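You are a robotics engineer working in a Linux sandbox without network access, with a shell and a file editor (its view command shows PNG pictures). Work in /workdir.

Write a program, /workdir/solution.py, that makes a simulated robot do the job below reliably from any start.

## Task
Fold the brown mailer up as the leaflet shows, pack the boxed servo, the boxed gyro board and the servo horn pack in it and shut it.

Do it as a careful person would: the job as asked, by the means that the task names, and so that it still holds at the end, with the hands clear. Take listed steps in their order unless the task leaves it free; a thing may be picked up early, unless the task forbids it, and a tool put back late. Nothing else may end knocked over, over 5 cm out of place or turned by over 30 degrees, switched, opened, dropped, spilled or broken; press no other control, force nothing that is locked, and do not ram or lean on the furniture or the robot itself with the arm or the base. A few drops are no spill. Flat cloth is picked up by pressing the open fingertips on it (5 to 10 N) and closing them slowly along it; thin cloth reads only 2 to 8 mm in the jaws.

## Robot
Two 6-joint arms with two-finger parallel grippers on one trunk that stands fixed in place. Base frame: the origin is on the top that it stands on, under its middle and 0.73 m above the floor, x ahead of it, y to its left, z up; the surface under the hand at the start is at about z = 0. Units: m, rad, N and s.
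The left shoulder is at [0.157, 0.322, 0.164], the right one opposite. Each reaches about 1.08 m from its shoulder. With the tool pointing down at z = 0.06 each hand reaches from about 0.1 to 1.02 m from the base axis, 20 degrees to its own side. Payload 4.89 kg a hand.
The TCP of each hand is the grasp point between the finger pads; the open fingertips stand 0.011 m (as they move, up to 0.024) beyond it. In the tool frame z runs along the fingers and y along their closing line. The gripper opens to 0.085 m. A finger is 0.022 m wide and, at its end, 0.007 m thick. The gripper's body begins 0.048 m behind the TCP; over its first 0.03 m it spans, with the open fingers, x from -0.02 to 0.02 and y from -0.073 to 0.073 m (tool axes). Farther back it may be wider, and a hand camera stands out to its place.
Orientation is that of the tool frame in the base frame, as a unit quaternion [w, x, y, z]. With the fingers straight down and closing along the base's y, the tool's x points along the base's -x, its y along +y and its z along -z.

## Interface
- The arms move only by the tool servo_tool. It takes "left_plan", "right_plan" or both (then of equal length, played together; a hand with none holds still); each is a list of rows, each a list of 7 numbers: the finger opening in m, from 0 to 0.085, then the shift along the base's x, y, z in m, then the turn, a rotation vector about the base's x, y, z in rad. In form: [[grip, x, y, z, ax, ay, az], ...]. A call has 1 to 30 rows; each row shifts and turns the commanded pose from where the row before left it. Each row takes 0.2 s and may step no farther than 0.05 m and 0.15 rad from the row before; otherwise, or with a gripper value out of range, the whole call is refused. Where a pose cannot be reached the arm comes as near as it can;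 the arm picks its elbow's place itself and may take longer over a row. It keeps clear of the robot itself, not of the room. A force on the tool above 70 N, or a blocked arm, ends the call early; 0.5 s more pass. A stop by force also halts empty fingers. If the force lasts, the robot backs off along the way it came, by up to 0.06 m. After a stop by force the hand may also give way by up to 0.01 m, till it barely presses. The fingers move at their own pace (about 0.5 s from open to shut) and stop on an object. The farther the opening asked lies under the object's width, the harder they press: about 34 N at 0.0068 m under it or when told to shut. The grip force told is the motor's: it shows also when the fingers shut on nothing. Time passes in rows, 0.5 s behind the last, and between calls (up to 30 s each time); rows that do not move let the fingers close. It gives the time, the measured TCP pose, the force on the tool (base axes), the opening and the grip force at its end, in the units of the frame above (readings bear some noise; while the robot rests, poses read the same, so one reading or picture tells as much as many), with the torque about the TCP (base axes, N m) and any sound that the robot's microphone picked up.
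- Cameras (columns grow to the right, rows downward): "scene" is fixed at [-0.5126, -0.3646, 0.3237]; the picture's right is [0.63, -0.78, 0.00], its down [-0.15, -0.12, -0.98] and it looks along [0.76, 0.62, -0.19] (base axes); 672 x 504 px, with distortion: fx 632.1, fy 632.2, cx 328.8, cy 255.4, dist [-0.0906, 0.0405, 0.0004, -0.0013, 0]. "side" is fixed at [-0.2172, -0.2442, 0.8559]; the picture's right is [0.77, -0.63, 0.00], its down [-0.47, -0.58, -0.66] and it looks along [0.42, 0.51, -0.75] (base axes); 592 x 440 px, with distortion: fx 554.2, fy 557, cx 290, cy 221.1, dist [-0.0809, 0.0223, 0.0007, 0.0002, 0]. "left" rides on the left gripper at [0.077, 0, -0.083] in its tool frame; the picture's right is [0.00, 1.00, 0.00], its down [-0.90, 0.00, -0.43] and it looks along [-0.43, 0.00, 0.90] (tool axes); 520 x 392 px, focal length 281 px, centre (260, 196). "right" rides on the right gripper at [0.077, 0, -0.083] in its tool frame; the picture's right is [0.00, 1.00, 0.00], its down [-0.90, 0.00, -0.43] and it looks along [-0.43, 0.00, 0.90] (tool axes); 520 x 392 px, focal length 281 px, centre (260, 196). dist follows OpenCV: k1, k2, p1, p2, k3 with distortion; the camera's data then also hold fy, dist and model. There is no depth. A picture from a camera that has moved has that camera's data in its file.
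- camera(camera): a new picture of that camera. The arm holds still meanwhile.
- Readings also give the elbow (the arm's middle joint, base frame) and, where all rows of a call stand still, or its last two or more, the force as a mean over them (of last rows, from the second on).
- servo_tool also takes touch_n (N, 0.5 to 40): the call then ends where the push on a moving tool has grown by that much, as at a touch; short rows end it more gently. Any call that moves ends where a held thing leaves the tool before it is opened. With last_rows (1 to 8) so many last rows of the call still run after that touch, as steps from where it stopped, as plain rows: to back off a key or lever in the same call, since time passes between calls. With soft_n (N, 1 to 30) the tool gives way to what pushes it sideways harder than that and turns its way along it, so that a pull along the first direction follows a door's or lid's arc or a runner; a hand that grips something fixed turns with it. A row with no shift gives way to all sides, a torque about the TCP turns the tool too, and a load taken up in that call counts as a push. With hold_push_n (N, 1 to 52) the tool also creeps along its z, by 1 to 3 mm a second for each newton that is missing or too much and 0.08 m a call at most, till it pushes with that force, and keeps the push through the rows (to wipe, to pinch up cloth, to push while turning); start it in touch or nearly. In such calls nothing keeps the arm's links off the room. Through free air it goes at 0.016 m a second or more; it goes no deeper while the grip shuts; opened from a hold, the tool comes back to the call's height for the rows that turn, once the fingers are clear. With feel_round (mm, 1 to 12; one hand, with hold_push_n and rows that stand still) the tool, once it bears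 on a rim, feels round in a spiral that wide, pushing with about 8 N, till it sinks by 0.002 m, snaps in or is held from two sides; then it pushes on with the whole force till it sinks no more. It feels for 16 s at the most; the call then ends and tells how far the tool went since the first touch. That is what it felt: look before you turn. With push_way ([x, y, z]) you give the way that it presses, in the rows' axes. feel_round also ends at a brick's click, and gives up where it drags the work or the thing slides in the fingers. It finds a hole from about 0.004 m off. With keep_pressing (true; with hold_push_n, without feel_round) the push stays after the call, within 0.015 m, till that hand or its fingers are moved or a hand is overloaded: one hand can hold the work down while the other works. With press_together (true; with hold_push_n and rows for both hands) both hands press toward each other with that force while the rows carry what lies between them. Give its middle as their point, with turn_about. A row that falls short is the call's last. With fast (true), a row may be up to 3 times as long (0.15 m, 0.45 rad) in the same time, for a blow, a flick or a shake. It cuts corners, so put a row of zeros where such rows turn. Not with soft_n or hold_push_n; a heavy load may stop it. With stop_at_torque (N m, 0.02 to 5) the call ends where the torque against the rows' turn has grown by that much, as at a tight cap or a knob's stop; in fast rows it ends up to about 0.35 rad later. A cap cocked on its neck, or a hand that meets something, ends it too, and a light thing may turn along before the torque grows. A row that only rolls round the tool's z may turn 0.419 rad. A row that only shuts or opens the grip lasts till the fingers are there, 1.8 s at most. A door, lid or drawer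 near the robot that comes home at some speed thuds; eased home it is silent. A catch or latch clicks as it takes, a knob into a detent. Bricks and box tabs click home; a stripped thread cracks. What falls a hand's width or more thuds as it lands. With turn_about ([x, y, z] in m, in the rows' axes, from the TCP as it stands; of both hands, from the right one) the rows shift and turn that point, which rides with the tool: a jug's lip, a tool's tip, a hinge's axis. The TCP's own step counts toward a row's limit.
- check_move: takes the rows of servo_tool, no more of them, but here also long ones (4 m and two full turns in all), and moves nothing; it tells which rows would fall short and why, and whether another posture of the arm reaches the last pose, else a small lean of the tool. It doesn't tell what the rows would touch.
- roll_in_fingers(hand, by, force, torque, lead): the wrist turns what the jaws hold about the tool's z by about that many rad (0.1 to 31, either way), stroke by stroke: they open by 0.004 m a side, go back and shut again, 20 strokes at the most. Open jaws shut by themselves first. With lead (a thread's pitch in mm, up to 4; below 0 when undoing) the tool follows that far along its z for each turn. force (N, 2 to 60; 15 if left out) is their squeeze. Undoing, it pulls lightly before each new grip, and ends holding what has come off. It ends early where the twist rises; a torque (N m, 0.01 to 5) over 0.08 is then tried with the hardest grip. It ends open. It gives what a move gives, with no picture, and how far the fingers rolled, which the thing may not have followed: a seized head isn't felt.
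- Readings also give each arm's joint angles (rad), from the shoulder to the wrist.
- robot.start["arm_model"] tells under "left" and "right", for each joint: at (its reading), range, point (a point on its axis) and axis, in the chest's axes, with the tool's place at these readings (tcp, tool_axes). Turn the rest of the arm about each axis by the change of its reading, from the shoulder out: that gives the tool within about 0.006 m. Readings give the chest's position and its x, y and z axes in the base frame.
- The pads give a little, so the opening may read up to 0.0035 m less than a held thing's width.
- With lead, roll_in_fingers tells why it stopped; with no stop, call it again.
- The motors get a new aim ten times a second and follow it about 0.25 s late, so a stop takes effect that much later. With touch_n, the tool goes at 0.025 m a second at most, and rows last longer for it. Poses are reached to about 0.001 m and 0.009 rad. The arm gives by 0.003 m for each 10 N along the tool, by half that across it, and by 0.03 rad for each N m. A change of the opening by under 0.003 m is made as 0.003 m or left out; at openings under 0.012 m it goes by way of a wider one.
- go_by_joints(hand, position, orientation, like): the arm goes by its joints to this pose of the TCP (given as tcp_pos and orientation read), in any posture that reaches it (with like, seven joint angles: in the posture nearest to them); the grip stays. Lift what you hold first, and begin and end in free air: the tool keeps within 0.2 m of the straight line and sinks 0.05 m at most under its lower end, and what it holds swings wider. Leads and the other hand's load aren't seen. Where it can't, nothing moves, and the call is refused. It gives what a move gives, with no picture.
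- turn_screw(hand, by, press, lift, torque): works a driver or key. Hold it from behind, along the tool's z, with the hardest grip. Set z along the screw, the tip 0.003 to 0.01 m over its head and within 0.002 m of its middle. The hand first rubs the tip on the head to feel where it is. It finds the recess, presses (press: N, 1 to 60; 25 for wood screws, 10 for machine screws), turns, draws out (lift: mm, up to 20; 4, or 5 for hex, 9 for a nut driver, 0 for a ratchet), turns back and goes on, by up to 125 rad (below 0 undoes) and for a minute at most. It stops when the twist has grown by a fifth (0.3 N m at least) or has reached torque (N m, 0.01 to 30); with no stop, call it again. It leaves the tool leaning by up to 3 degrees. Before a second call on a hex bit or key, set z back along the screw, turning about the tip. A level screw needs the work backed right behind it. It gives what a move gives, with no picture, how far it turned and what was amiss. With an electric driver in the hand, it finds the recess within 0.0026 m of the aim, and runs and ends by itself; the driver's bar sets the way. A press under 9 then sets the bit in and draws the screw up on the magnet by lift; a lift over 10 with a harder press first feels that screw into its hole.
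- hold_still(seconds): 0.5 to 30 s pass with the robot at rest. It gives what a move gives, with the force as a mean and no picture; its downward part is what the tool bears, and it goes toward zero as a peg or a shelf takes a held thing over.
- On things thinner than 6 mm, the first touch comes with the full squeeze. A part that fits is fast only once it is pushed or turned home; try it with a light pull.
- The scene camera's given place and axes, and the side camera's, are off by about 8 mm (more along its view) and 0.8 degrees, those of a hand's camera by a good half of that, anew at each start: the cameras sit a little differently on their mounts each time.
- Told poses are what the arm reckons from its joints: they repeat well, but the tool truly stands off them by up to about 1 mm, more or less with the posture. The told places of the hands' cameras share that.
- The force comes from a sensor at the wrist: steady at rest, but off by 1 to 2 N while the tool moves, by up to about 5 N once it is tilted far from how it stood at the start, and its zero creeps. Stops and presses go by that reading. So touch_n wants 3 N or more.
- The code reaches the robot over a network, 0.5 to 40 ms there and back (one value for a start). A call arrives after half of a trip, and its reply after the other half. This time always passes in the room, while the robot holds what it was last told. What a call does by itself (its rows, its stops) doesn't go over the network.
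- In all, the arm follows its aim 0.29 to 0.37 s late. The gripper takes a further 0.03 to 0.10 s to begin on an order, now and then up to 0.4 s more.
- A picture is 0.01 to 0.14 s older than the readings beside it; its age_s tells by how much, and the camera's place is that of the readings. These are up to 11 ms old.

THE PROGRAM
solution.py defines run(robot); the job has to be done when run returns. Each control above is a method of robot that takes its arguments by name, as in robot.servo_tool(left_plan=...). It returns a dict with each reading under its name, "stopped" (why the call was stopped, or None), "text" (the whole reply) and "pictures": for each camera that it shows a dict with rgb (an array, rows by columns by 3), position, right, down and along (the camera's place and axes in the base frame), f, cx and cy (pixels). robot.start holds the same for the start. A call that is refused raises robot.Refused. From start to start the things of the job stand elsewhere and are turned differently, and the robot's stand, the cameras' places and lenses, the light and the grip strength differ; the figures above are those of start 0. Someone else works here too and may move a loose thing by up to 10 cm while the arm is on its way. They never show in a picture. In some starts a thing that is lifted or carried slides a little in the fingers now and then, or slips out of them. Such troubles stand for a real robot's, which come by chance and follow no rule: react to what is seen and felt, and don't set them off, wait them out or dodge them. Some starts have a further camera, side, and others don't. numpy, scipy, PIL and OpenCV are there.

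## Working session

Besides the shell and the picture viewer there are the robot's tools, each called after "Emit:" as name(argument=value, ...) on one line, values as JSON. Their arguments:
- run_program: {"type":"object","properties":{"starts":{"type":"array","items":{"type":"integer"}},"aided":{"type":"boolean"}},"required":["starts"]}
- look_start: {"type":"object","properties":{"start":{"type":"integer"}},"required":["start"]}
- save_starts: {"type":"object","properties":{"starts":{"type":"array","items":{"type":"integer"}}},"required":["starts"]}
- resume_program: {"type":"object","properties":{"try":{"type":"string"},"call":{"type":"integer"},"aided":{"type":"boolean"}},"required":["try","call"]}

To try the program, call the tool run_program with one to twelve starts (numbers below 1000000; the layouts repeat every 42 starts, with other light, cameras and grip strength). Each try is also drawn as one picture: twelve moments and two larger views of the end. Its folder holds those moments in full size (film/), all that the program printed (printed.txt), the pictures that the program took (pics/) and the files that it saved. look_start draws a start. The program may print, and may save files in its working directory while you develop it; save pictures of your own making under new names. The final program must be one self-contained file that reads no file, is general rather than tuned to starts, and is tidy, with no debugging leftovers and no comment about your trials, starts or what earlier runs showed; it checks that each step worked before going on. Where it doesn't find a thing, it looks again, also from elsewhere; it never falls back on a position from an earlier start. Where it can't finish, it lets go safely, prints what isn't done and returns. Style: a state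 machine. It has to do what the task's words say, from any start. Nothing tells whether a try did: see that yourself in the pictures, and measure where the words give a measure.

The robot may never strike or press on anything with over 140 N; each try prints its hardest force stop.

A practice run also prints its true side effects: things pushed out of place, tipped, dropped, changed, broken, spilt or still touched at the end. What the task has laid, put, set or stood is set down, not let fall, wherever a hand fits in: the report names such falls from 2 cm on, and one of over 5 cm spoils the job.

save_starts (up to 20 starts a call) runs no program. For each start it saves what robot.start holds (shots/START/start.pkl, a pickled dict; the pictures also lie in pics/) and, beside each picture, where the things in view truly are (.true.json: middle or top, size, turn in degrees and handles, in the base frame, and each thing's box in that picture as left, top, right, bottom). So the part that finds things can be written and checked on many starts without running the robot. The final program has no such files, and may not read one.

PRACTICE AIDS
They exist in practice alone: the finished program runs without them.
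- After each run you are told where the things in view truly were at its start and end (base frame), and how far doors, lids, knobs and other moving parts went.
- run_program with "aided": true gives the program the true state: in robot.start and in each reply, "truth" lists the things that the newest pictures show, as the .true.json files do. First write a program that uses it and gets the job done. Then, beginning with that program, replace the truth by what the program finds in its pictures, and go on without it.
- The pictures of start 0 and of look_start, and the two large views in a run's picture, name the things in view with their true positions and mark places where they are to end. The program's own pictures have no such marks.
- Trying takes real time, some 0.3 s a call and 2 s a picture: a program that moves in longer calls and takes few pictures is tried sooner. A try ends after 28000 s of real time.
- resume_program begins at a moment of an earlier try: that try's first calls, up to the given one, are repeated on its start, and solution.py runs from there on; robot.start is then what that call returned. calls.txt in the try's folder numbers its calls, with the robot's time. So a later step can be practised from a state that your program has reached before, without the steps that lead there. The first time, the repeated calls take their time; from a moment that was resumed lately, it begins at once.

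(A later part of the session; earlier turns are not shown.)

View /workdir/v/side_all.png

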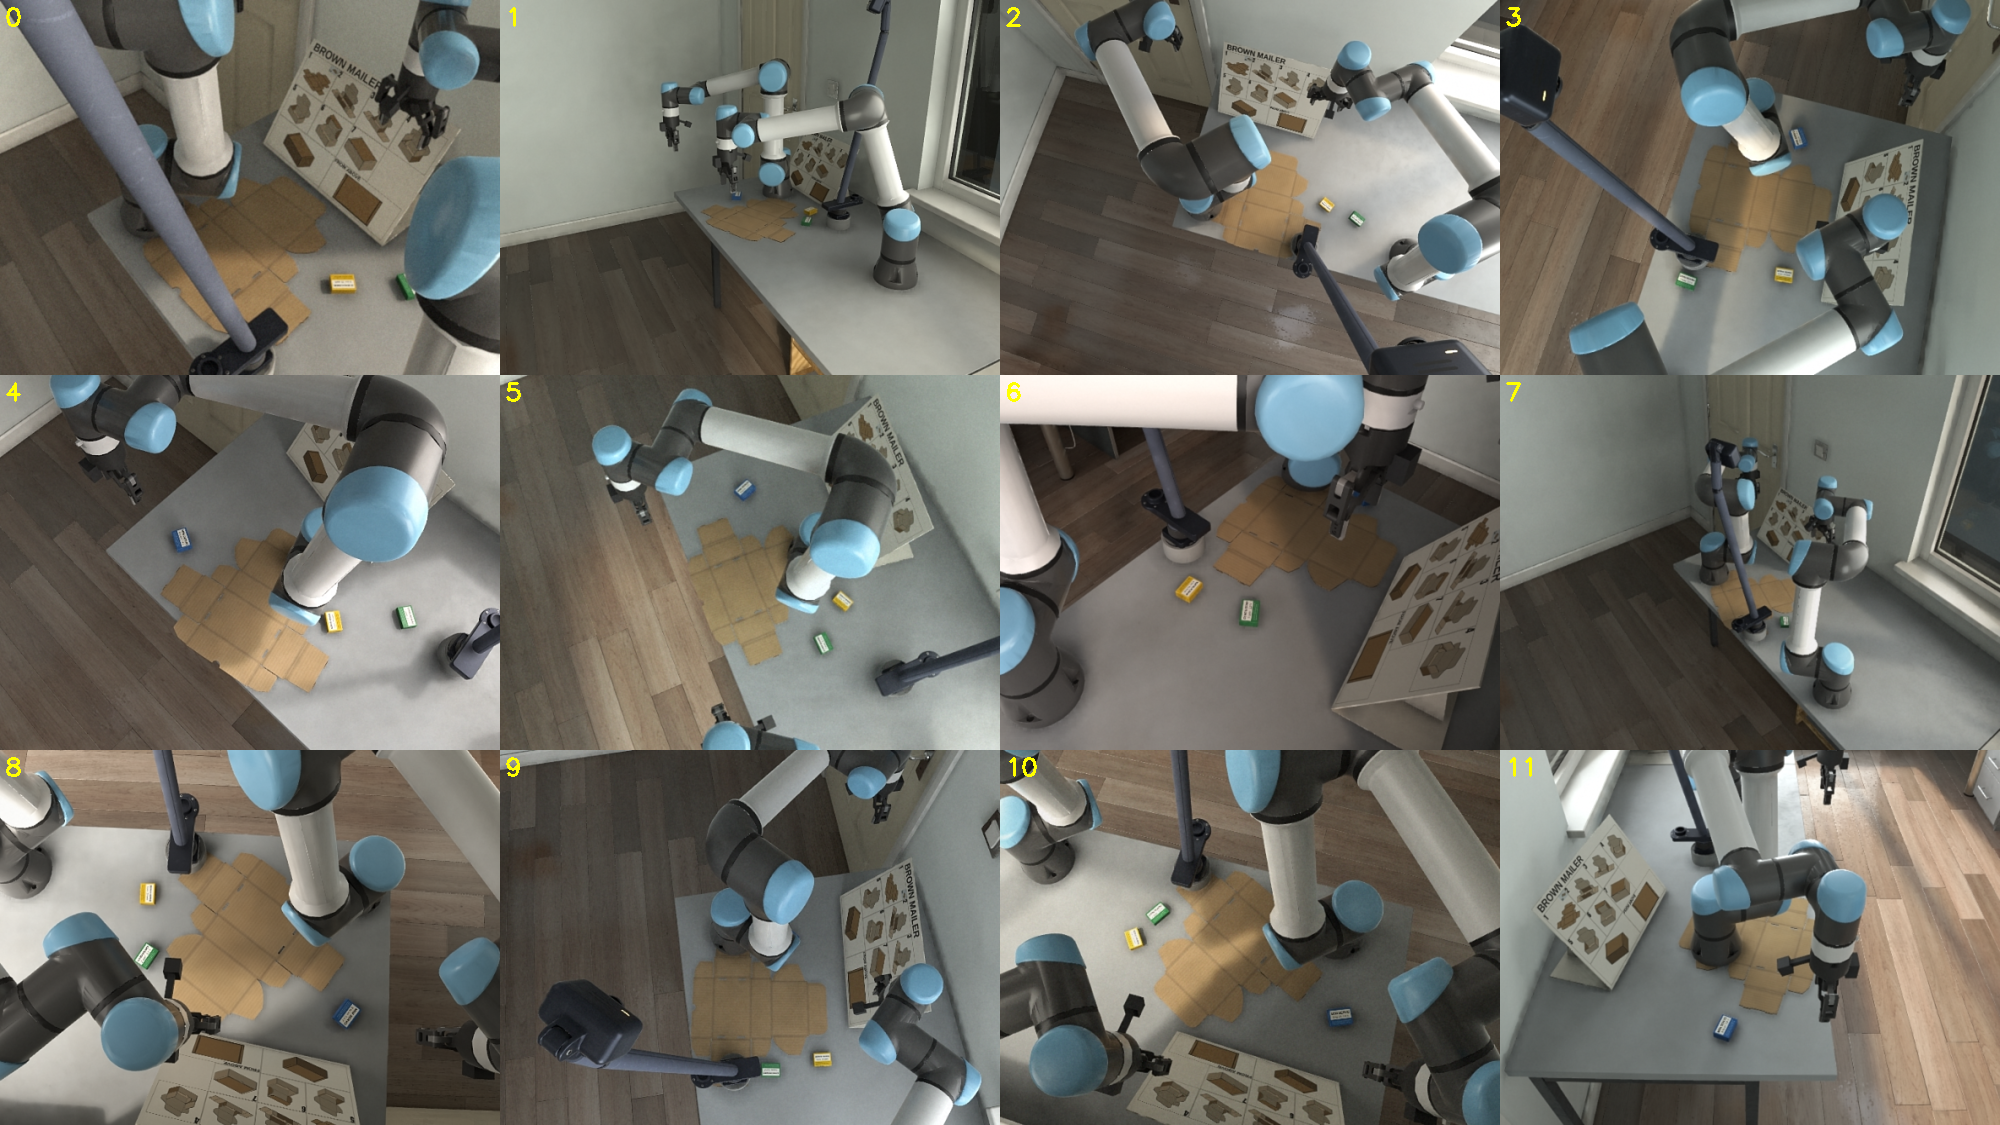

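View /workdir/v/scene_all.png

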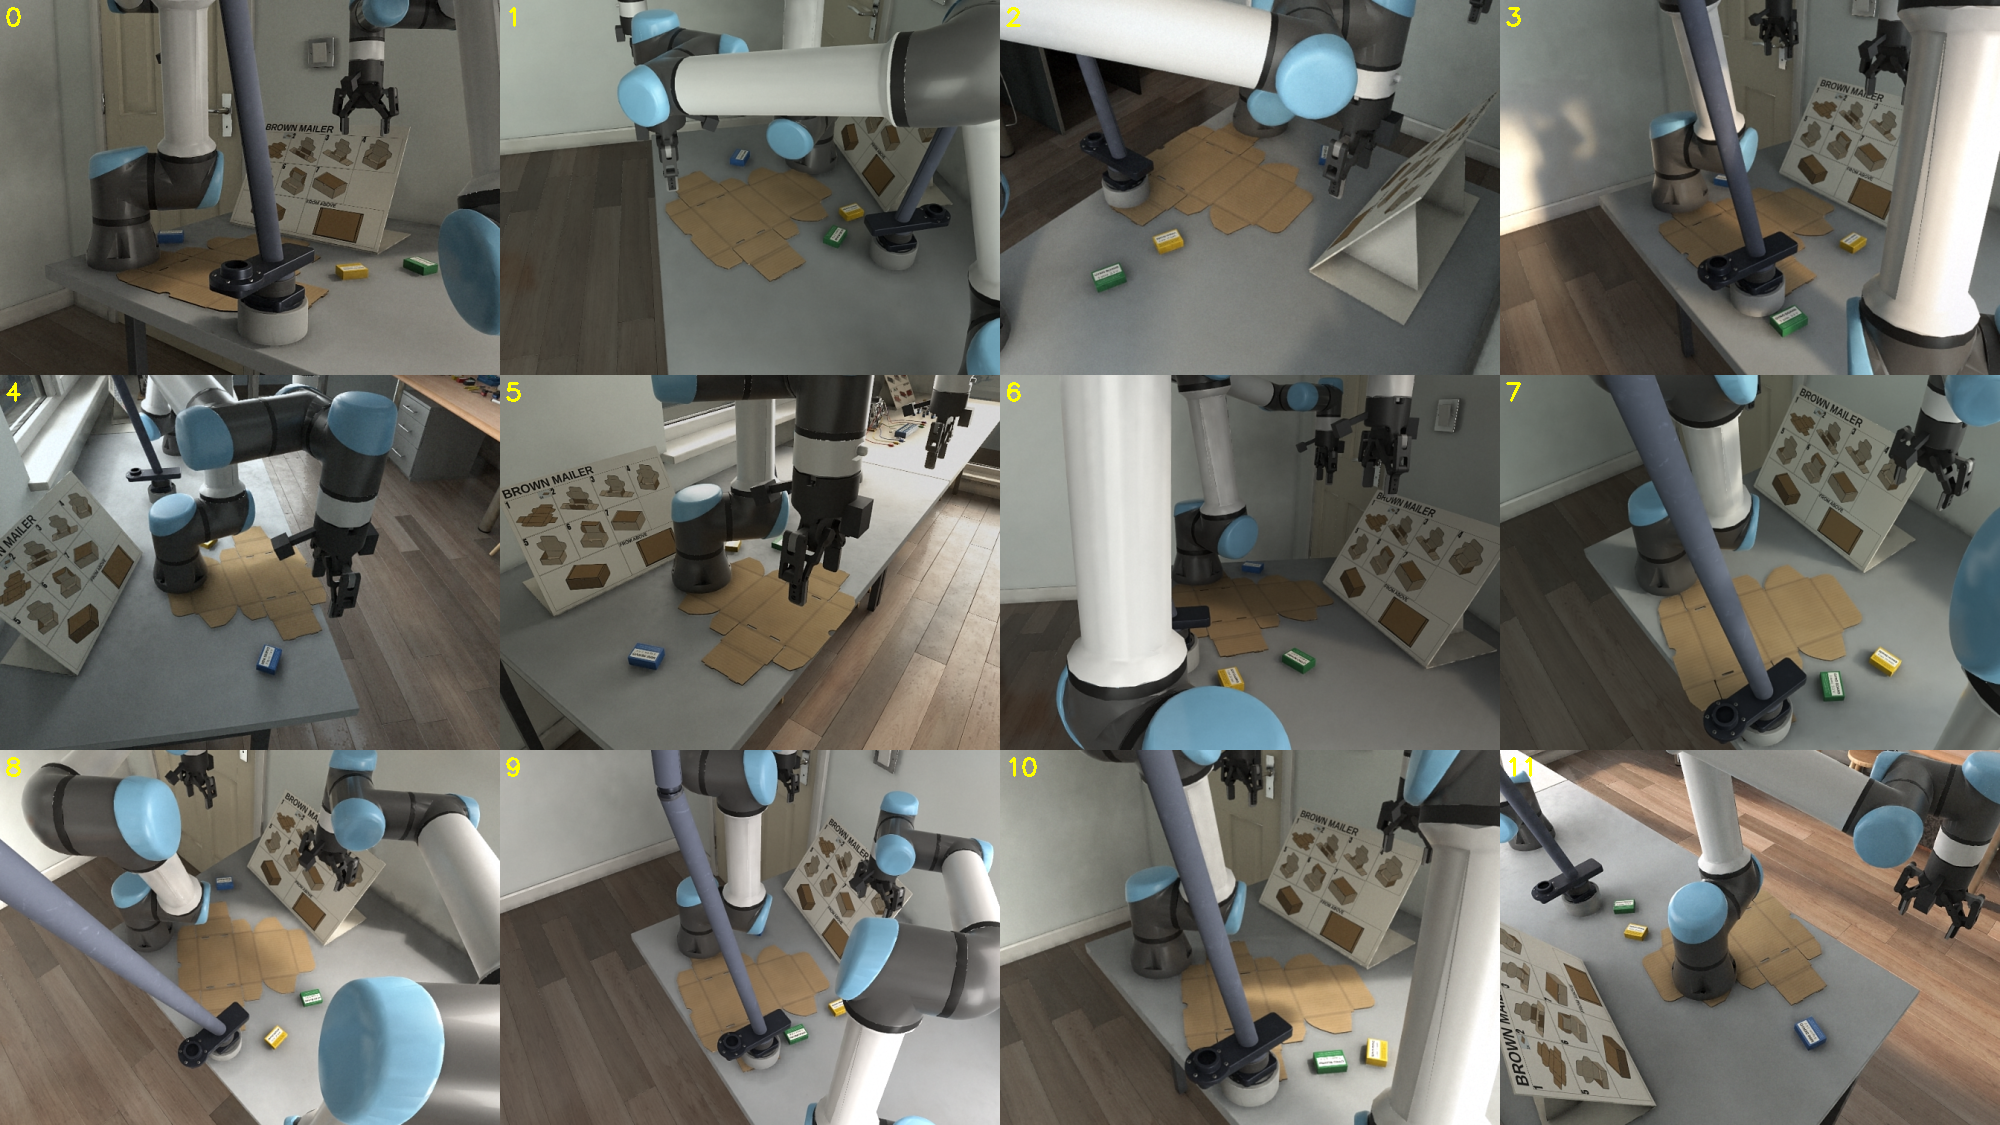

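Emit:
save_starts(starts=[20,21,22,23,24,25,26,27,28,29,30,31,32,33,34,35,36,37,38,39])

```text
shots/20: start.pkl, pics/000_scene.true.json, pics/000_right.true.json, pics/000_left.true.json, pics/000_side.true.json
shots/21: start.pkl, pics/000_scene.true.json, pics/000_right.true.json, pics/000_left.true.json, pics/000_side.true.json
shots/22: start.pkl, pics/000_scene.true.json, pics/000_right.true.json, pics/000_left.true.json, pics/000_side.true.json
shots/23: start.pkl, pics/000_scene.true.json, pics/000_right.true.json, pics/000_left.true.json, pics/000_side.true.json
shots/24: start.pkl, pics/000_scene.true.json, pics/000_right.true.json, pics/000_left.true.json, pics/000_side.true.json
shots/25: start.pkl, pics/000_scene.true.json, pics/000_right.true.json, pics/000_left.true.json, pics/000_side.true.json
shots/26: start.pkl, pics/000_scene.true.json, pics/000_right.true.json, pics/000_left.true.json, pics/000_side.true.json
shots/27: start.pkl, pics/000_scene.true.json, pics/000_right.true.json, pics/000_left.true.json, pics/000_side.true.json
shots/28: start.pkl, pics/000_scene.true.json, pics/000_right.true.json, pics/000_left.true.json, pics/000_side.true.json
shots/29: start.pkl, pics/000_scene.true.json, pics/000_right.true.json, pics/000_left.true.json, pics/000_side.true.json
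shots/30: start.pkl, pics/000_scene.true.json, pics/000_right.true.json, pics/000_left.true.json, pics/000_side.true.json
shots/31: start.pkl, pics/000_scene.true.json, pics/000_right.true.json, pics/000_left.true.json, pics/000_side.true.json
shots/32: start.pkl, pics/000_scene.true.json, pics/000_right.true.json, pics/000_left.true.json, pics/000_side.true.json
shots/33: start.pkl, pics/000_scene.true.json, pics/000_right.true.json, pics/000_left.true.json, pics/000_side.true.json
shots/34: start.pkl, pics/000_scene.true.json, pics/000_right.true.json, pics/000_left.true.json, pics/000_side.true.json
shots/35: start.pkl, pics/000_scene.true.json, pics/000_right.true.json, pics/000_left.true.json, pics/000_side.true.json
shots/36: start.pkl, pics/000_scene.true.json, pics/000_right.true.json, pics/000_left.true.json, pics/000_side.true.json
shots/37: start.pkl, pics/000_scene.true.json, pics/000_right.true.json, pics/000_left.true.json, pics/000_side.true.json
shots/38: start.pkl, pics/000_scene.true.json, pics/000_right.true.json, pics/000_left.true.json, pics/000_side.true.json
shots/39: start.pkl, pics/000_scene.true.json, pics/000_right.true.json, pics/000_left.true.json, pics/000_side.true.json
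```

Emit:
save_starts(starts=[40,41,42,43,44,45,46,47])

```text
shots/40: start.pkl, pics/000_scene.true.json, pics/000_right.true.json, pics/000_left.true.json, pics/000_side.true.json
shots/41: start.pkl, pics/000_scene.true.json, pics/000_right.true.json, pics/000_left.true.json, pics/000_side.true.json
shots/42: start.pkl, pics/000_scene.true.json, pics/000_right.true.json, pics/000_left.true.json, pics/000_side.true.json
shots/43: start.pkl, pics/000_scene.true.json, pics/000_right.true.json, pics/000_left.true.json, pics/000_side.true.json
shots/44: start.pkl, pics/000_scene.true.json, pics/000_right.true.json, pics/000_left.true.json, pics/000_side.true.json
shots/45: start.pkl, pics/000_scene.true.json, pics/000_right.true.json, pics/000_left.true.json, pics/000_side.true.json
shots/46: start.pkl, pics/000_scene.true.json, pics/000_right.true.json, pics/000_left.true.json, pics/000_side.true.json
shots/47: start.pkl, pics/000_scene.true.json, pics/000_right.true.json, pics/000_left.true.json, pics/000_side.true.json
```

```bash
cd /workdir; cat > common.py <<'E'
import json,pickle,glob,numpy as np
def truth(i):
    th={}
    for f in glob.glob(f'/workdir/shots/{i}/pics/*.true.json'):
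        for t in json.load(open(f))['things']: th[t['name']]=t
    return th
def start(i): return pickle.load(open(f'/workdir/shots/{i}/start.pkl','rb'))
E
python3 - <<'E'
from common import *
for i in range(48):
    th=truth(i); s=start(i)
    f=lambda n:(f"{th[n]['centre'][0]:6.3f} {th[n]['centre'][1]:6.3f} {th[n]['yaw']:5.0f}" if n in th else '   -')
    print(i, len(s['pictures']), '| M',f('brown mailer'),'| S',f('boxed servo'),'| G',f('boxed gyro board'),'| H',f('servo horn pack'),'| Lf',f('mailer leaflet'), th['brown mailer']['size'] if 'brown mailer' in th else '')
E
```

```text
0 4 | M  0.103  0.221   -86 | S  0.214  0.443   -48 | G  0.368 -0.091  -116 | H  0.261  0.004   141 | Lf  0.506  0.220   -92 [0.186, 0.113, 0.003]
1 4 | M  0.337 -0.200   115 | S  0.263 -0.459    61 | G  0.109 -0.076    47 | H  0.038 -0.155  -166 | Lf    - [0.186, 0.113, 0.003]
2 4 | M  0.050  0.172   -90 | S  0.286  0.389   115 | G  0.156 -0.187    65 | H  0.178 -0.055    65 | Lf  0.533  0.262   -91 [0.186, 0.113, 0.003]
3 4 | M  0.068  0.200   -87 | S  0.208  0.425   121 | G  0.004 -0.085    -3 | H  0.266  0.006     7 | Lf  0.472  0.178   -88 [0.186, 0.113, 0.003]
4 4 | M  0.307 -0.450   100 | S  0.251 -0.731    62 | G  0.008 -0.154    51 | H  0.146 -0.286  -131 | Lf    - [0.186, 0.113, 0.003]
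5 4 | M  0.306 -0.417    89 | S  0.163 -0.700  -158 | G  0.141 -0.170   -89 | H  0.035 -0.258   115 | Lf    - [0.186, 0.113, 0.003]
6 4 | M  0.115  0.230   -83 | S  0.230  0.443   152 | G  0.242 -0.042   125 | H  0.103 -0.082   -80 | Lf  0.542  0.125   -81 [0.186, 0.113, 0.003]
7 4 | M  0.060  0.190  -106 | S  0.232  0.433   -74 | G  0.141 -0.032  -126 | H  0.262 -0.059   -81 | Lf  0.515  0.342   -91 [0.186, 0.113, 0.003]
8 4 | M  0.150  0.195  -125 | S  0.367  0.413   -35 | G  0.258 -0.078   150 | H  0.107 -0.088     3 | Lf  0.550  0.202   -99 [0.186, 0.113, 0.003]
9 4 | M  0.020  0.186   -99 | S  0.227  0.378   128 | G  0.106 -0.010   171 | H  0.258 -0.004    -6 | Lf  0.482  0.267   -99 [0.186, 0.113, 0.003]
10 4 | M  0.116  0.186  -118 | S  0.277  0.471   111 | G  0.136 -0.060   147 | H  0.219 -0.099    37 | Lf  0.520  0.288   -92 [0.186, 0.113, 0.003]
11 4 | M  0.239 -0.421    74 | S  0.097 -0.698    69 | G  0.067 -0.098   -41 | H  0.030 -0.199   -62 | Lf    - [0.186, 0.113, 0.003]
12 4 | M  0.117  0.167  -120 | S  0.319  0.333    43 | G  0.256 -0.164   -23 | H  0.122 -0.154     7 | Lf  0.558  0.220   -73 [0.186, 0.113, 0.003]
13 4 | M  0.065  0.184   -93 | S  0.206  0.417  -108 | G  0.277 -0.105    52 | H  0.151 -0.069   -54 | Lf  0.498  0.119   -92 [0.186, 0.113, 0.003]
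14 4 | M  0.178  0.182   -90 | S  0.284  0.404    11 | G  0.329 -0.003   117 | H  0.181 -0.118   -84 | Lf  0.571  0.109   -86 [0.186, 0.113, 0.003]
15 4 | M  0.264 -0.359    99 | S  0.028 -0.649   -50 | G  0.394 -0.111   140 | H  0.158 -0.062   101 | Lf    - [0.186, 0.113, 0.003]
16 4 | M  0.144  0.080   -77 | S  0.264  0.446  -143 | G  0.336 -0.079    -1 | H  0.264 -0.179   171 | Lf  0.533  0.285   -88 [0.186, 0.113, 0.003]
17 4 | M  0.135  0.228   -71 | S  0.316  0.452  -178 | G  0.295  0.023   -54 | H  0.203 -0.105     6 | Lf  0.539  0.116  -101 [0.186, 0.113, 0.003]
18 4 | M  0.157  0.222  -115 | S  0.348  0.381   -55 | G  0.305 -0.027    45 | H  0.141 -0.185   119 | Lf  0.561  0.214   -73 [0.186, 0.113, 0.003]
19 4 | M  0.145  0.233   -58 | S  0.332  0.487    82 | G  0.218 -0.030  -147 | H  0.169 -0.161  -151 | Lf  0.554  0.214  -105 [0.186, 0.113, 0.003]
20 4 | M  0.273 -0.339   113 | S  0.251 -0.571    -2 | G  0.125 -0.029    72 | H  0.048 -0.206   113 | Lf    - [0.186, 0.113, 0.003]
21 4 | M  0.223 -0.429   104 | S  0.063 -0.714   171 | G  0.266 -0.165  -165 | H  0.067 -0.193  -102 | Lf    - [0.186, 0.113, 0.003]
22 4 | M  0.084  0.158   -85 | S  0.272  0.428     8 | G  0.332 -0.182   179 | H  0.154 -0.113  -114 | Lf  0.543  0.192  -105 [0.186, 0.113, 0.003]
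23 4 | M  0.271 -0.088   123 | S  0.241 -0.355  -131 | G  0.056  0.094    40 | H  0.261  0.208   -30 | Lf    - [0.186, 0.113, 0.003]
24 4 | M  0.040  0.225   -77 | S  0.316  0.412   167 | G  0.250  0.076  -117 | H    - | Lf  0.534  0.141   -81 [0.186, 0.113, 0.003]
25 4 | M  0.071  0.176  -129 | S  0.296  0.523    15 | G  0.067 -0.081   113 | H  0.319 -0.098   125 | Lf  0.519  0.357   -87 [0.186, 0.113, 0.003]
26 4 | M  0.059  0.181   -79 | S  0.351  0.525    48 | G  0.368  0.025  -175 | H  0.236 -0.010    84 | Lf  0.521  0.334   -92 [0.186, 0.113, 0.003]
27 4 | M  0.108  0.179  -103 | S  0.301  0.443   165 | G  0.111 -0.190    70 | H  0.379 -0.020   176 | Lf  0.566  0.185   -79 [0.186, 0.113, 0.003]
28 4 | M  0.074  0.165  -110 | S  0.322  0.292    30 | G  0.349 -0.055  -130 | H  0.309 -0.183   -83 | Lf  0.585  0.152   -92 [0.186, 0.113, 0.003]
29 4 | M  0.272 -0.537    69 | S  0.096 -0.758   -16 | G  0.395 -0.214    90 | H    - | Lf    - [0.186, 0.113, 0.003]
30 4 | M  0.140  0.231   -53 | S  0.299  0.551   -59 | G  0.363 -0.061   103 | H  0.157 -0.082   161 | Lf  0.568  0.210   -81 [0.186, 0.113, 0.003]
31 4 | M  0.342 -0.662    55 | S  0.088 -0.824   -92 | G  0.221 -0.315    87 | H  0.352 -0.371    51 | Lf    - [0.186, 0.113, 0.003]
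32 4 | M  0.013  0.213   -81 | S  0.261  0.444  -115 | G  0.294  0.072     2 | H  0.222 -0.069    97 | Lf  0.461  0.086   -89 [0.186, 0.113, 0.003]
33 4 | M  0.237 -0.365   106 | S  0.188 -0.672   -95 | G  0.039 -0.121   153 | H  0.022 -0.228   -41 | Lf    - [0.186, 0.113, 0.003]
34 4 | M  0.079  0.163   -77 | S  0.235  0.434    17 | G  0.348  0.008  -145 | H  0.231 -0.141  -134 | Lf  0.563  0.236   -75 [0.186, 0.113, 0.003]
35 4 | M  0.229 -0.433   104 | S  0.094 -0.681   111 | G  0.167 -0.161   142 | H  0.339 -0.218    79 | Lf    - [0.186, 0.113, 0.003]
36 4 | M  0.011  0.189  -112 | S  0.194  0.359   155 | G  0.111 -0.149    19 | H  0.328  0.062    24 | Lf  0.509  0.313   -96 [0.186, 0.113, 0.003]
37 4 | M  0.063  0.172   -56 | S  0.293  0.450   106 | G  0.215 -0.103  -170 | H  0.314 -0.202  -139 | Lf  0.543  0.169   -92 [0.186, 0.113, 0.003]
38 4 | M  0.144  0.154   -90 | S  0.228  0.416  -126 | G  0.215 -0.173    36 | H  0.038 -0.161    84 | Lf  0.537  0.261   -80 [0.186, 0.113, 0.003]
39 4 | M  0.114  0.148   -92 | S  0.375  0.307    -5 | G  0.267 -0.064   -20 | H  0.122 -0.136   -86 | Lf  0.558  0.180   -83 [0.186, 0.113, 0.003]
40 4 | M  0.108  0.224   -99 | S  0.279  0.401   111 | G  0.203 -0.077   148 | H  0.406 -0.060    91 | Lf  0.566  0.074   -97 [0.186, 0.113, 0.003]
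41 4 | M  0.081  0.166   -85 | S  0.281  0.372   -53 | G  0.227 -0.028    60 | H  0.131 -0.213  -164 | Lf  0.537  0.178   -83 [0.186, 0.113, 0.003]
42 4 | M  0.103  0.221   -86 | S  0.214  0.443   -48 | G  0.368 -0.091  -116 | H  0.261  0.003   141 | Lf  0.506  0.220   -92 [0.186, 0.113, 0.003]
43 4 | M  0.337 -0.200   115 | S  0.263 -0.459    61 | G  0.109 -0.076    47 | H  0.038 -0.155  -166 | Lf    - [0.186, 0.113, 0.003]
44 4 | M  0.050  0.172   -90 | S  0.286  0.389   115 | G  0.156 -0.187    65 | H  0.178 -0.055    65 | Lf  0.533  0.262   -91 [0.186, 0.113, 0.003]
45 4 | M  0.068  0.200   -87 | S  0.208  0.425   121 | G  0.004 -0.085    -3 | H  0.266  0.006     7 | Lf  0.472  0.178   -88 [0.186, 0.113, 0.003]
46 4 | M  0.307 -0.451   100 | S  0.250 -0.731    62 | G  0.008 -0.154    51 | H  0.146 -0.286  -131 | Lf    - [0.186, 0.113, 0.003]
47 4 | M  0.306 -0.417    89 | S  0.162 -0.701  -158 | G  0.141 -0.170   -89 | H  0.035 -0.258   115 | Lf    - [0.186, 0.113, 0.003]
```

```bash
cd /workdir; which gcc g++ cc clang make git; python3 -c "import matplotlib" ; python3 -c "import mujoco"; mkdir -p exp
cat > exp/lib0.py <<'E'
import numpy as np, cv2, pickle
from scipy.spatial.transform import Rotation as Rot
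def q2R(q): return Rot.from_quat([q[1],q[2],q[3],q[0]]).as_matrix()
def R2q(R):
    q=Rot.from_matrix(R).as_quat(); return [float(q[3]),float(q[0]),float(q[1]),float(q[2])]
def unit(v): v=np.asarray(v,float); return v/np.linalg.norm(v)
def frame(z,y):
    z=unit(z); y=np.asarray(y,float); y=unit(y-z*(y@z)); return np.column_stack([np.cross(y,z),y,z])
CAM_P=np.array([0.077,0,-0.083]); CAM_R=np.column_stack([[0,1,0],unit([-0.9026,0,-0.4305]),unit([-0.4305,0,0.9026])])
class Bot:
    def __init__(s,robot):
        s.r=robot; s.last=robot.start; s.grip={'left':0.085,'right':0.085}
    def pose(s,h): return np.array(s.last[h+'_tcp_pos']),q2R(s.last[h+'_orientation'])
    def rows(s,h,p,R,g=None,step=0.04,ang=0.12):
        p0,R0=s.pose(h); d=np.array(p)-p0; rv=Rot.from_matrix(R@R0.T).as_rotvec()
        n=int(max(1,np.ceil(np.linalg.norm(d)/step),np.ceil(np.linalg.norm(rv)/ang)))
        if g is not None: s.grip[h]=g
        return [[s.grip[h],*map(float,d/n),*map(float,rv/n)] for _ in range(n)]
    def move(s,h,p,R,g=None,step=0.04,ang=0.12,**kw):
        rows=s.rows(h,p,R,g,step,ang)
        for i in range(0,len(rows),30):
            s.last=s.r.servo_tool(**{h+'_plan':rows[i:i+30]},**kw)
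            if s.last['stopped']: break
        pe,Re=s.pose(h)
        print(h,'to',np.round(p,3),'err',np.round(pe-p,4),round(float(np.linalg.norm(Rot.from_matrix(Re@R.T).as_rotvec())),3),'F',s.last[h+'_wrist_force'],s.last['stopped'])
        return s.last
    def look(s,h,cam,target,right):
        a=unit(np.array(target)-cam); r=np.array(right,float); r=unit(r-a*(a@r)); C=np.column_stack([r,np.cross(a,r),a])
        R=C@CAM_R.T; s.move(h,np.array(cam)-R@CAM_P,R)
        return s.r.camera(camera=h)
E
cat > exp/e1.py <<'E'
def run(robot):
    b=Bot(robot)
    n=np.array([-0.89,0.03,0.45]); up=np.array([0.45,0,0.89]); c=np.array([0.478,0.22,0.133])
    r=b.move('right',np.array([0.33,0.08,0.33]),b.pose('right')[1])
    print(r['text']); print(r.keys(), r['pictures'].keys())
    for dy,du in [(-0.12,0.09),(0.0,0.09),(0.11,0.09),(0.11,0.0),(0,0.0),(-0.1,0)]:
        t=c+np.array([0,dy,0])+up*du
        r=b.look('right',t+n*0.17+np.array([0,0,0.03]),t,[0,1,0])
    print(r['text'])
    for x,y in [(0.3,0.2),(0.15,0.15),(0.1,0.1)]:
        r=b.look('right',np.array([x,y-0.05,0.3]),[x,y,0],[-1,0,0])
    print(r['text'])
    print(robot.check_move(left_plan=[[0.085,-0.3,-0.37,-0.2,0,0,0]])['text'])
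E
cat exp/lib0.py exp/e1.py > solution.py
```

```text
which: no gcc in (/usr/local/sbin:/usr/local/bin:/usr/sbin:/usr/bin:/sbin:/bin)
which: no g++ in (/usr/local/sbin:/usr/local/bin:/usr/sbin:/usr/bin:/sbin:/bin)
which: no cc in (/usr/local/sbin:/usr/local/bin:/usr/sbin:/usr/bin:/sbin:/bin)
which: no clang in (/usr/local/sbin:/usr/local/bin:/usr/sbin:/usr/bin:/sbin:/bin)
which: no make in (/usr/local/sbin:/usr/local/bin:/usr/sbin:/usr/bin:/sbin:/bin)
which: no git in (/usr/local/sbin:/usr/local/bin:/usr/sbin:/usr/bin:/sbin:/bin)
Traceback (most recent call last):
  File "<string>", line 1, in <module>
    import matplotlib
ModuleNotFoundError: No module named 'matplotlib'
```

Emit:
run_program(starts=[0], aided=true)

```text
start 0: the program ran to its end; ended at 16 s after 20 calls; force stops 0; side effects: none; picture: runs/004_start0/film.png
truly, at the start (base frame, m): brown mailer middle [0.103, 0.221, 0.002], turned -86.0 degrees; boxed servo middle [0.214, 0.443, 0.01], turned -48.0 degrees; brown mailer inside top [0.107, 0.222, 0.003], turned -86.0 degrees; boxed gyro board middle [0.368, -0.091, 0.009], turned -116.0 degrees; servo horn pack middle [0.261, 0.004, 0.009], turned 141.0 degrees; mailer leaflet middle [0.506, 0.22, 0.133], turned -92.0 degrees; brown mailer right lid wing middle [0.285, 0.129, 0.002], turned to 0.0 degrees (shut 90.0, open 0.0); brown mailer tuck flap middle [0.36, 0.24, 0.002], turned to -0.0 degrees (shut 90.0, open 0.0); brown mailer lid middle [0.277, 0.234, 0.002], turned to -0.0 degrees (shut 90.0, open 0.0); brown mailer right back ear middle [0.198, 0.113, 0.002], turned to 0.0 degrees (shut 90.0, open 0.0); door lever middle [0.772, 0.762, 0.291], turned to -0.0 degrees (shut 0.0, open 40.0); brown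 mailer back wall middle [0.191, 0.228, 0.002], turned to -0.0 degrees (shut 90.0, open 0.0); light switch rocker middle [0.733, 0.35, 0.463], turned to 7.0 degrees (shut -7.0, open 7.0); brown mailer left lid wing middle [0.27, 0.339, 0.002], turned to 0.0 degrees (shut 90.0, open 0.0); brown mailer right wall top middle [0.115, 0.062, 0.002], turned to 0.0 degrees (shut 90.0, open 0.0); brown mailer right inner wall middle [0.117, 0.028, 0.002], turned to 0.0 degrees (shut 90.0, open 0.0)
truly, at the end (base frame, m): brown mailer middle [0.103, 0.221, 0.002], turned -86.0 degrees; boxed servo middle [0.214, 0.443, 0.01], turned -48.0 degrees; brown mailer inside top [0.107, 0.222, 0.003], turned -86.0 degrees; boxed gyro board middle [0.368, -0.091, 0.009], turned -116.0 degrees; servo horn pack middle [0.261, 0.004, 0.009], turned 141.0 degrees; brown mailer right back ear middle [0.198, 0.113, 0.002], turned to 0.0 degrees (shut 90.0, open 0.0); brown mailer back wall middle [0.191, 0.228, 0.002], turned to -0.0 degrees (shut 90.0, open 0.0); brown mailer right lid wing middle [0.285, 0.129, 0.002], turned to 0.0 degrees (shut 90.0, open 0.0); brown mailer lid middle [0.277, 0.234, 0.002], turned to -0.0 degrees (shut 90.0, open 0.0); brown mailer right outer wall middle [0.112, 0.097, 0.002], turned to -0.0 degrees (shut 90.0, open 0.0); brown mailer right wall top middle [0.115, 0.062, 0.002], turned to 0.0 degrees (shut 90.0, open 0.0); brown mailer right inner wall middle [0.117, 0.028, 0.002], turned to 0.0 degrees (shut 90.0, open 0.0); brown mailer left back ear middle [0.181, 0.342, 0.002], turned to 0.0 degrees (shut 90.0, open 0.0); brown mailer tuck flap middle [0.36, 0.24, 0.002], turned to -0.0 degrees (shut 90.0, open 0.0); brown mailer right front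 ear middle [0.025, 0.1, 0.002], turned to -0.0 degrees (shut 90.0, open 0.0); brown mailer front wall middle [0.016, 0.215, 0.002], turned to 0.0 degrees (shut 90.0, open 0.0)
truly, parts that move: brown mailer right lid wing turns from 90 (shut) to 0 (open) degrees: 0 at the start, 0 to 0 on the way, 0 at the end; brown mailer tuck flap turns from 90 (shut) to 0 (open) degrees: -0 at the start, -0 to -0 on the way, -0 at the end; brown mailer lid turns from 90 (shut) to 0 (open) degrees: -0 at the start, -0 to -0 on the way, -0 at the end; brown mailer right back ear turns from 90 (shut) to 0 (open) degrees: 0 at the start, 0 to 0 on the way, 0 at the end; door lever turns from 0 (shut) to 40 (open) degrees: -0 at the start, -0 to -0 on the way, -0 at the end; brown mailer back wall turns from 90 (shut) to 0 (open) degrees: -0 at the start, -0 to -0 on the way, -0 at the end; light switch rocker turns from -7 (shut) to 7 (open) degrees: 7 at the start, 7 to 7 on the way, 7 at the end; brown mailer left lid wing turns from 90 (shut) to 0 (open) degrees: 0 at the start, 0 to 0 on the way, 0 at the end
right to [0.33 0.08 0.33] err [ 0.0002 -0.0003  0.    ] 0.004 F [0.2, -0.1, -0.1] None
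t: 1.6
left_tcp_pos: [0.4239, 0.5923, 0.3387]
left_orientation: [0.0, -0.001, 1.0, 0.0]
left_wrist_force: [-0.2, 0.1, 0.1]
left_ft_torque: [-0.01, -0.03, -0.01]
left_opening: 0.0852
left_finger_force: 0.1
left_joint angles: [-0.782, -0.269, 0.0, 1.822, 1.555, 1.571, -0.78]
left_elbow: [-0.0151, 0.336, 0.574]
right_tcp_pos: [0.3302, 0.0797, 0.33]
right_orientation: [0.002, 0.0, 1.0, 0.0]
right_wrist_force: [0.2, -0.1, -0.1]
right_ft_torque: [0.02, 0.04, 0.0]
right_opening: 0.0852
right_finger_force: 0.1
right_joint angles: [0.838, 0.141, 0.0, 1.463, 1.606, 1.573, 0.838]
right_elbow: [0.0951, -0.3709, 0.5851]
right joints allow a turn about the tool's z of: [2.094, -3.84]
chest position: [0.0, 0.0002, 0.1641]
chest axes: [[1.0, 0.0, 0.0], [0.0, 1.0, 0.0], [0.0, 0.0, 1.0]]
dict_keys(['stopped', 'text', 't', 'left_tcp_pos', 'left_orientation', 'left_wrist_force', 'left_ft_torque', 'left_opening', 'left_finger_force', 'left_joint angles', 'left_elbow', 'right_tcp_pos', 'right_orientation', 'right_wrist_force', 'right_ft_torque', 'right_opening', 'right_finger_force', 'right_joint angles', 'right_elbow', "right joints allow a turn about the tool's z of", 'chest position', 'chest axes', 'truth', 'pictures']) dict_keys([])
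right to [0.475 0.102 0.285] err [-0.0003  0.0004 -0.    ] 0.007 F [1.9, -0.4, -0.4] None
right to [0.475 0.222 0.285] err [ 0.0006 -0.     -0.0005] 0.008 F [1.9, -0.5, -1.1] None
right to [0.475 0.332 0.285] err [-0.0006 -0.0001  0.0004] 0.004 F [2.6, -0.6, -0.7] None
right to [0.434 0.332 0.205] err [0.0007 0.0004 0.0002] 0.008 F [2.1, -0.3, -0.6] None
right to [0.434 0.222 0.205] err [-0.0005 -0.0005  0.0002] 0.003 F [2.0, -0.4, -0.9] None
right to [0.434 0.122 0.205] err [ 0.0007  0.0003 -0.0005] 0.003 F [2.2, -0.5, -0.7] None
taken
right to [0.3   0.201 0.199] err [-0.0002 -0.0009 -0.0006] 0.006 F [0.9, 0.5, -0.2] None
right to [0.15  0.151 0.199] err [ 0.0465  0.015  -0.0004] 0.007 F [0.9, 0.9, -0.1] None
right to [0.1   0.101 0.199] err [ 0.0966  0.0649 -0.0006] 0.005 F [1.0, 1.1, 0.1] None
taken
left hand would fall short: row 1 (row 1: the arm would meet the other arm; short by 0.141 m and 0.0 rad; no clear posture reaches the last pose from here; it does with the tool turned by [0.192, -0.192, 0.0] rad about the base axes)
```

```bash
cd /workdir; ls runs/004_start0 runs/004_start0/*/; cat runs/004_start0/calls.txt | cut -c1-200; python3 - <<'E'
import cv2,glob,numpy as np
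fs=sorted(f for f in glob.glob('runs/004_start0/pics/*right.png'))
print(fs)
ims=[cv2.rotate(cv2.imread(f),cv2.ROTATE_180) for f in fs[-9:-3]]
ims=[cv2.resize(np.clip(im*1.4,0,255).astype(np.uint8)[60:,:],None,fx=1.8,fy=1.8,interpolation=cv2.INTER_CUBIC) for im in ims]
cv2.imwrite('v/leaf.png',np.vstack([np.hstack([ims[2],ims[1]]),np.hstack([ims[0],ims[3]]),np.hstack([ims[4],ims[5]])]))
E
```

```text
runs/004_start0:
calls.txt
film
film.png
pics
printed.txt
solution.py

runs/004_start0/film/:
00_0s.png
01_0s.png
02_6s.png
03_6s.png
04_6s.png
05_6s.png
06_14s.png
07_14s.png
08_14s.png
09_14s.png
10_16s.png
11_16s.png

runs/004_start0/pics/:
000_left.json
000_left.png
000_right.json
000_right.png
000_scene.json
000_scene.png
000_side.json
000_side.png
003_right.json
003_right.png
005_right.json
005_right.png
008_right.json
008_right.png
010_right.json
010_right.png
012_right.json
012_right.png
014_right.json
014_right.png
017_right.json
017_right.png
019_right.json
019_right.png
021_right.json
021_right.png
1 1.6 s servo_tool
2 3.2 s servo_tool
3 3.3 s camera
4 4.6 s servo_tool
5 4.6 s camera
6 5.9 s servo_tool
7 5.9 s camera
8 7.2 s servo_tool
9 7.2 s camera
10 8.5 s servo_tool
11 8.5 s camera
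12 9.8 s servo_tool
13 9.8 s camera
14 13.6 s servo_tool
15 13.6 s camera
16 14.9 s servo_tool
17 14.9 s camera
18 15.8 s servo_tool
19 15.8 s camera
20 15.8 s check_move
['runs/004_start0/pics/000_right.png', 'runs/004_start0/pics/003_right.png', 'runs/004_start0/pics/005_right.png', 'runs/004_start0/pics/008_right.png', 'runs/004_start0/pics/010_right.png', 'runs/004_start0/pics/012_right.png', 'runs/004_start0/pics/014_right.png', 'runs/004_start0/pics/017_right.png', 'runs/004_start0/pics/019_right.png', 'runs/004_start0/pics/021_right.png']
```

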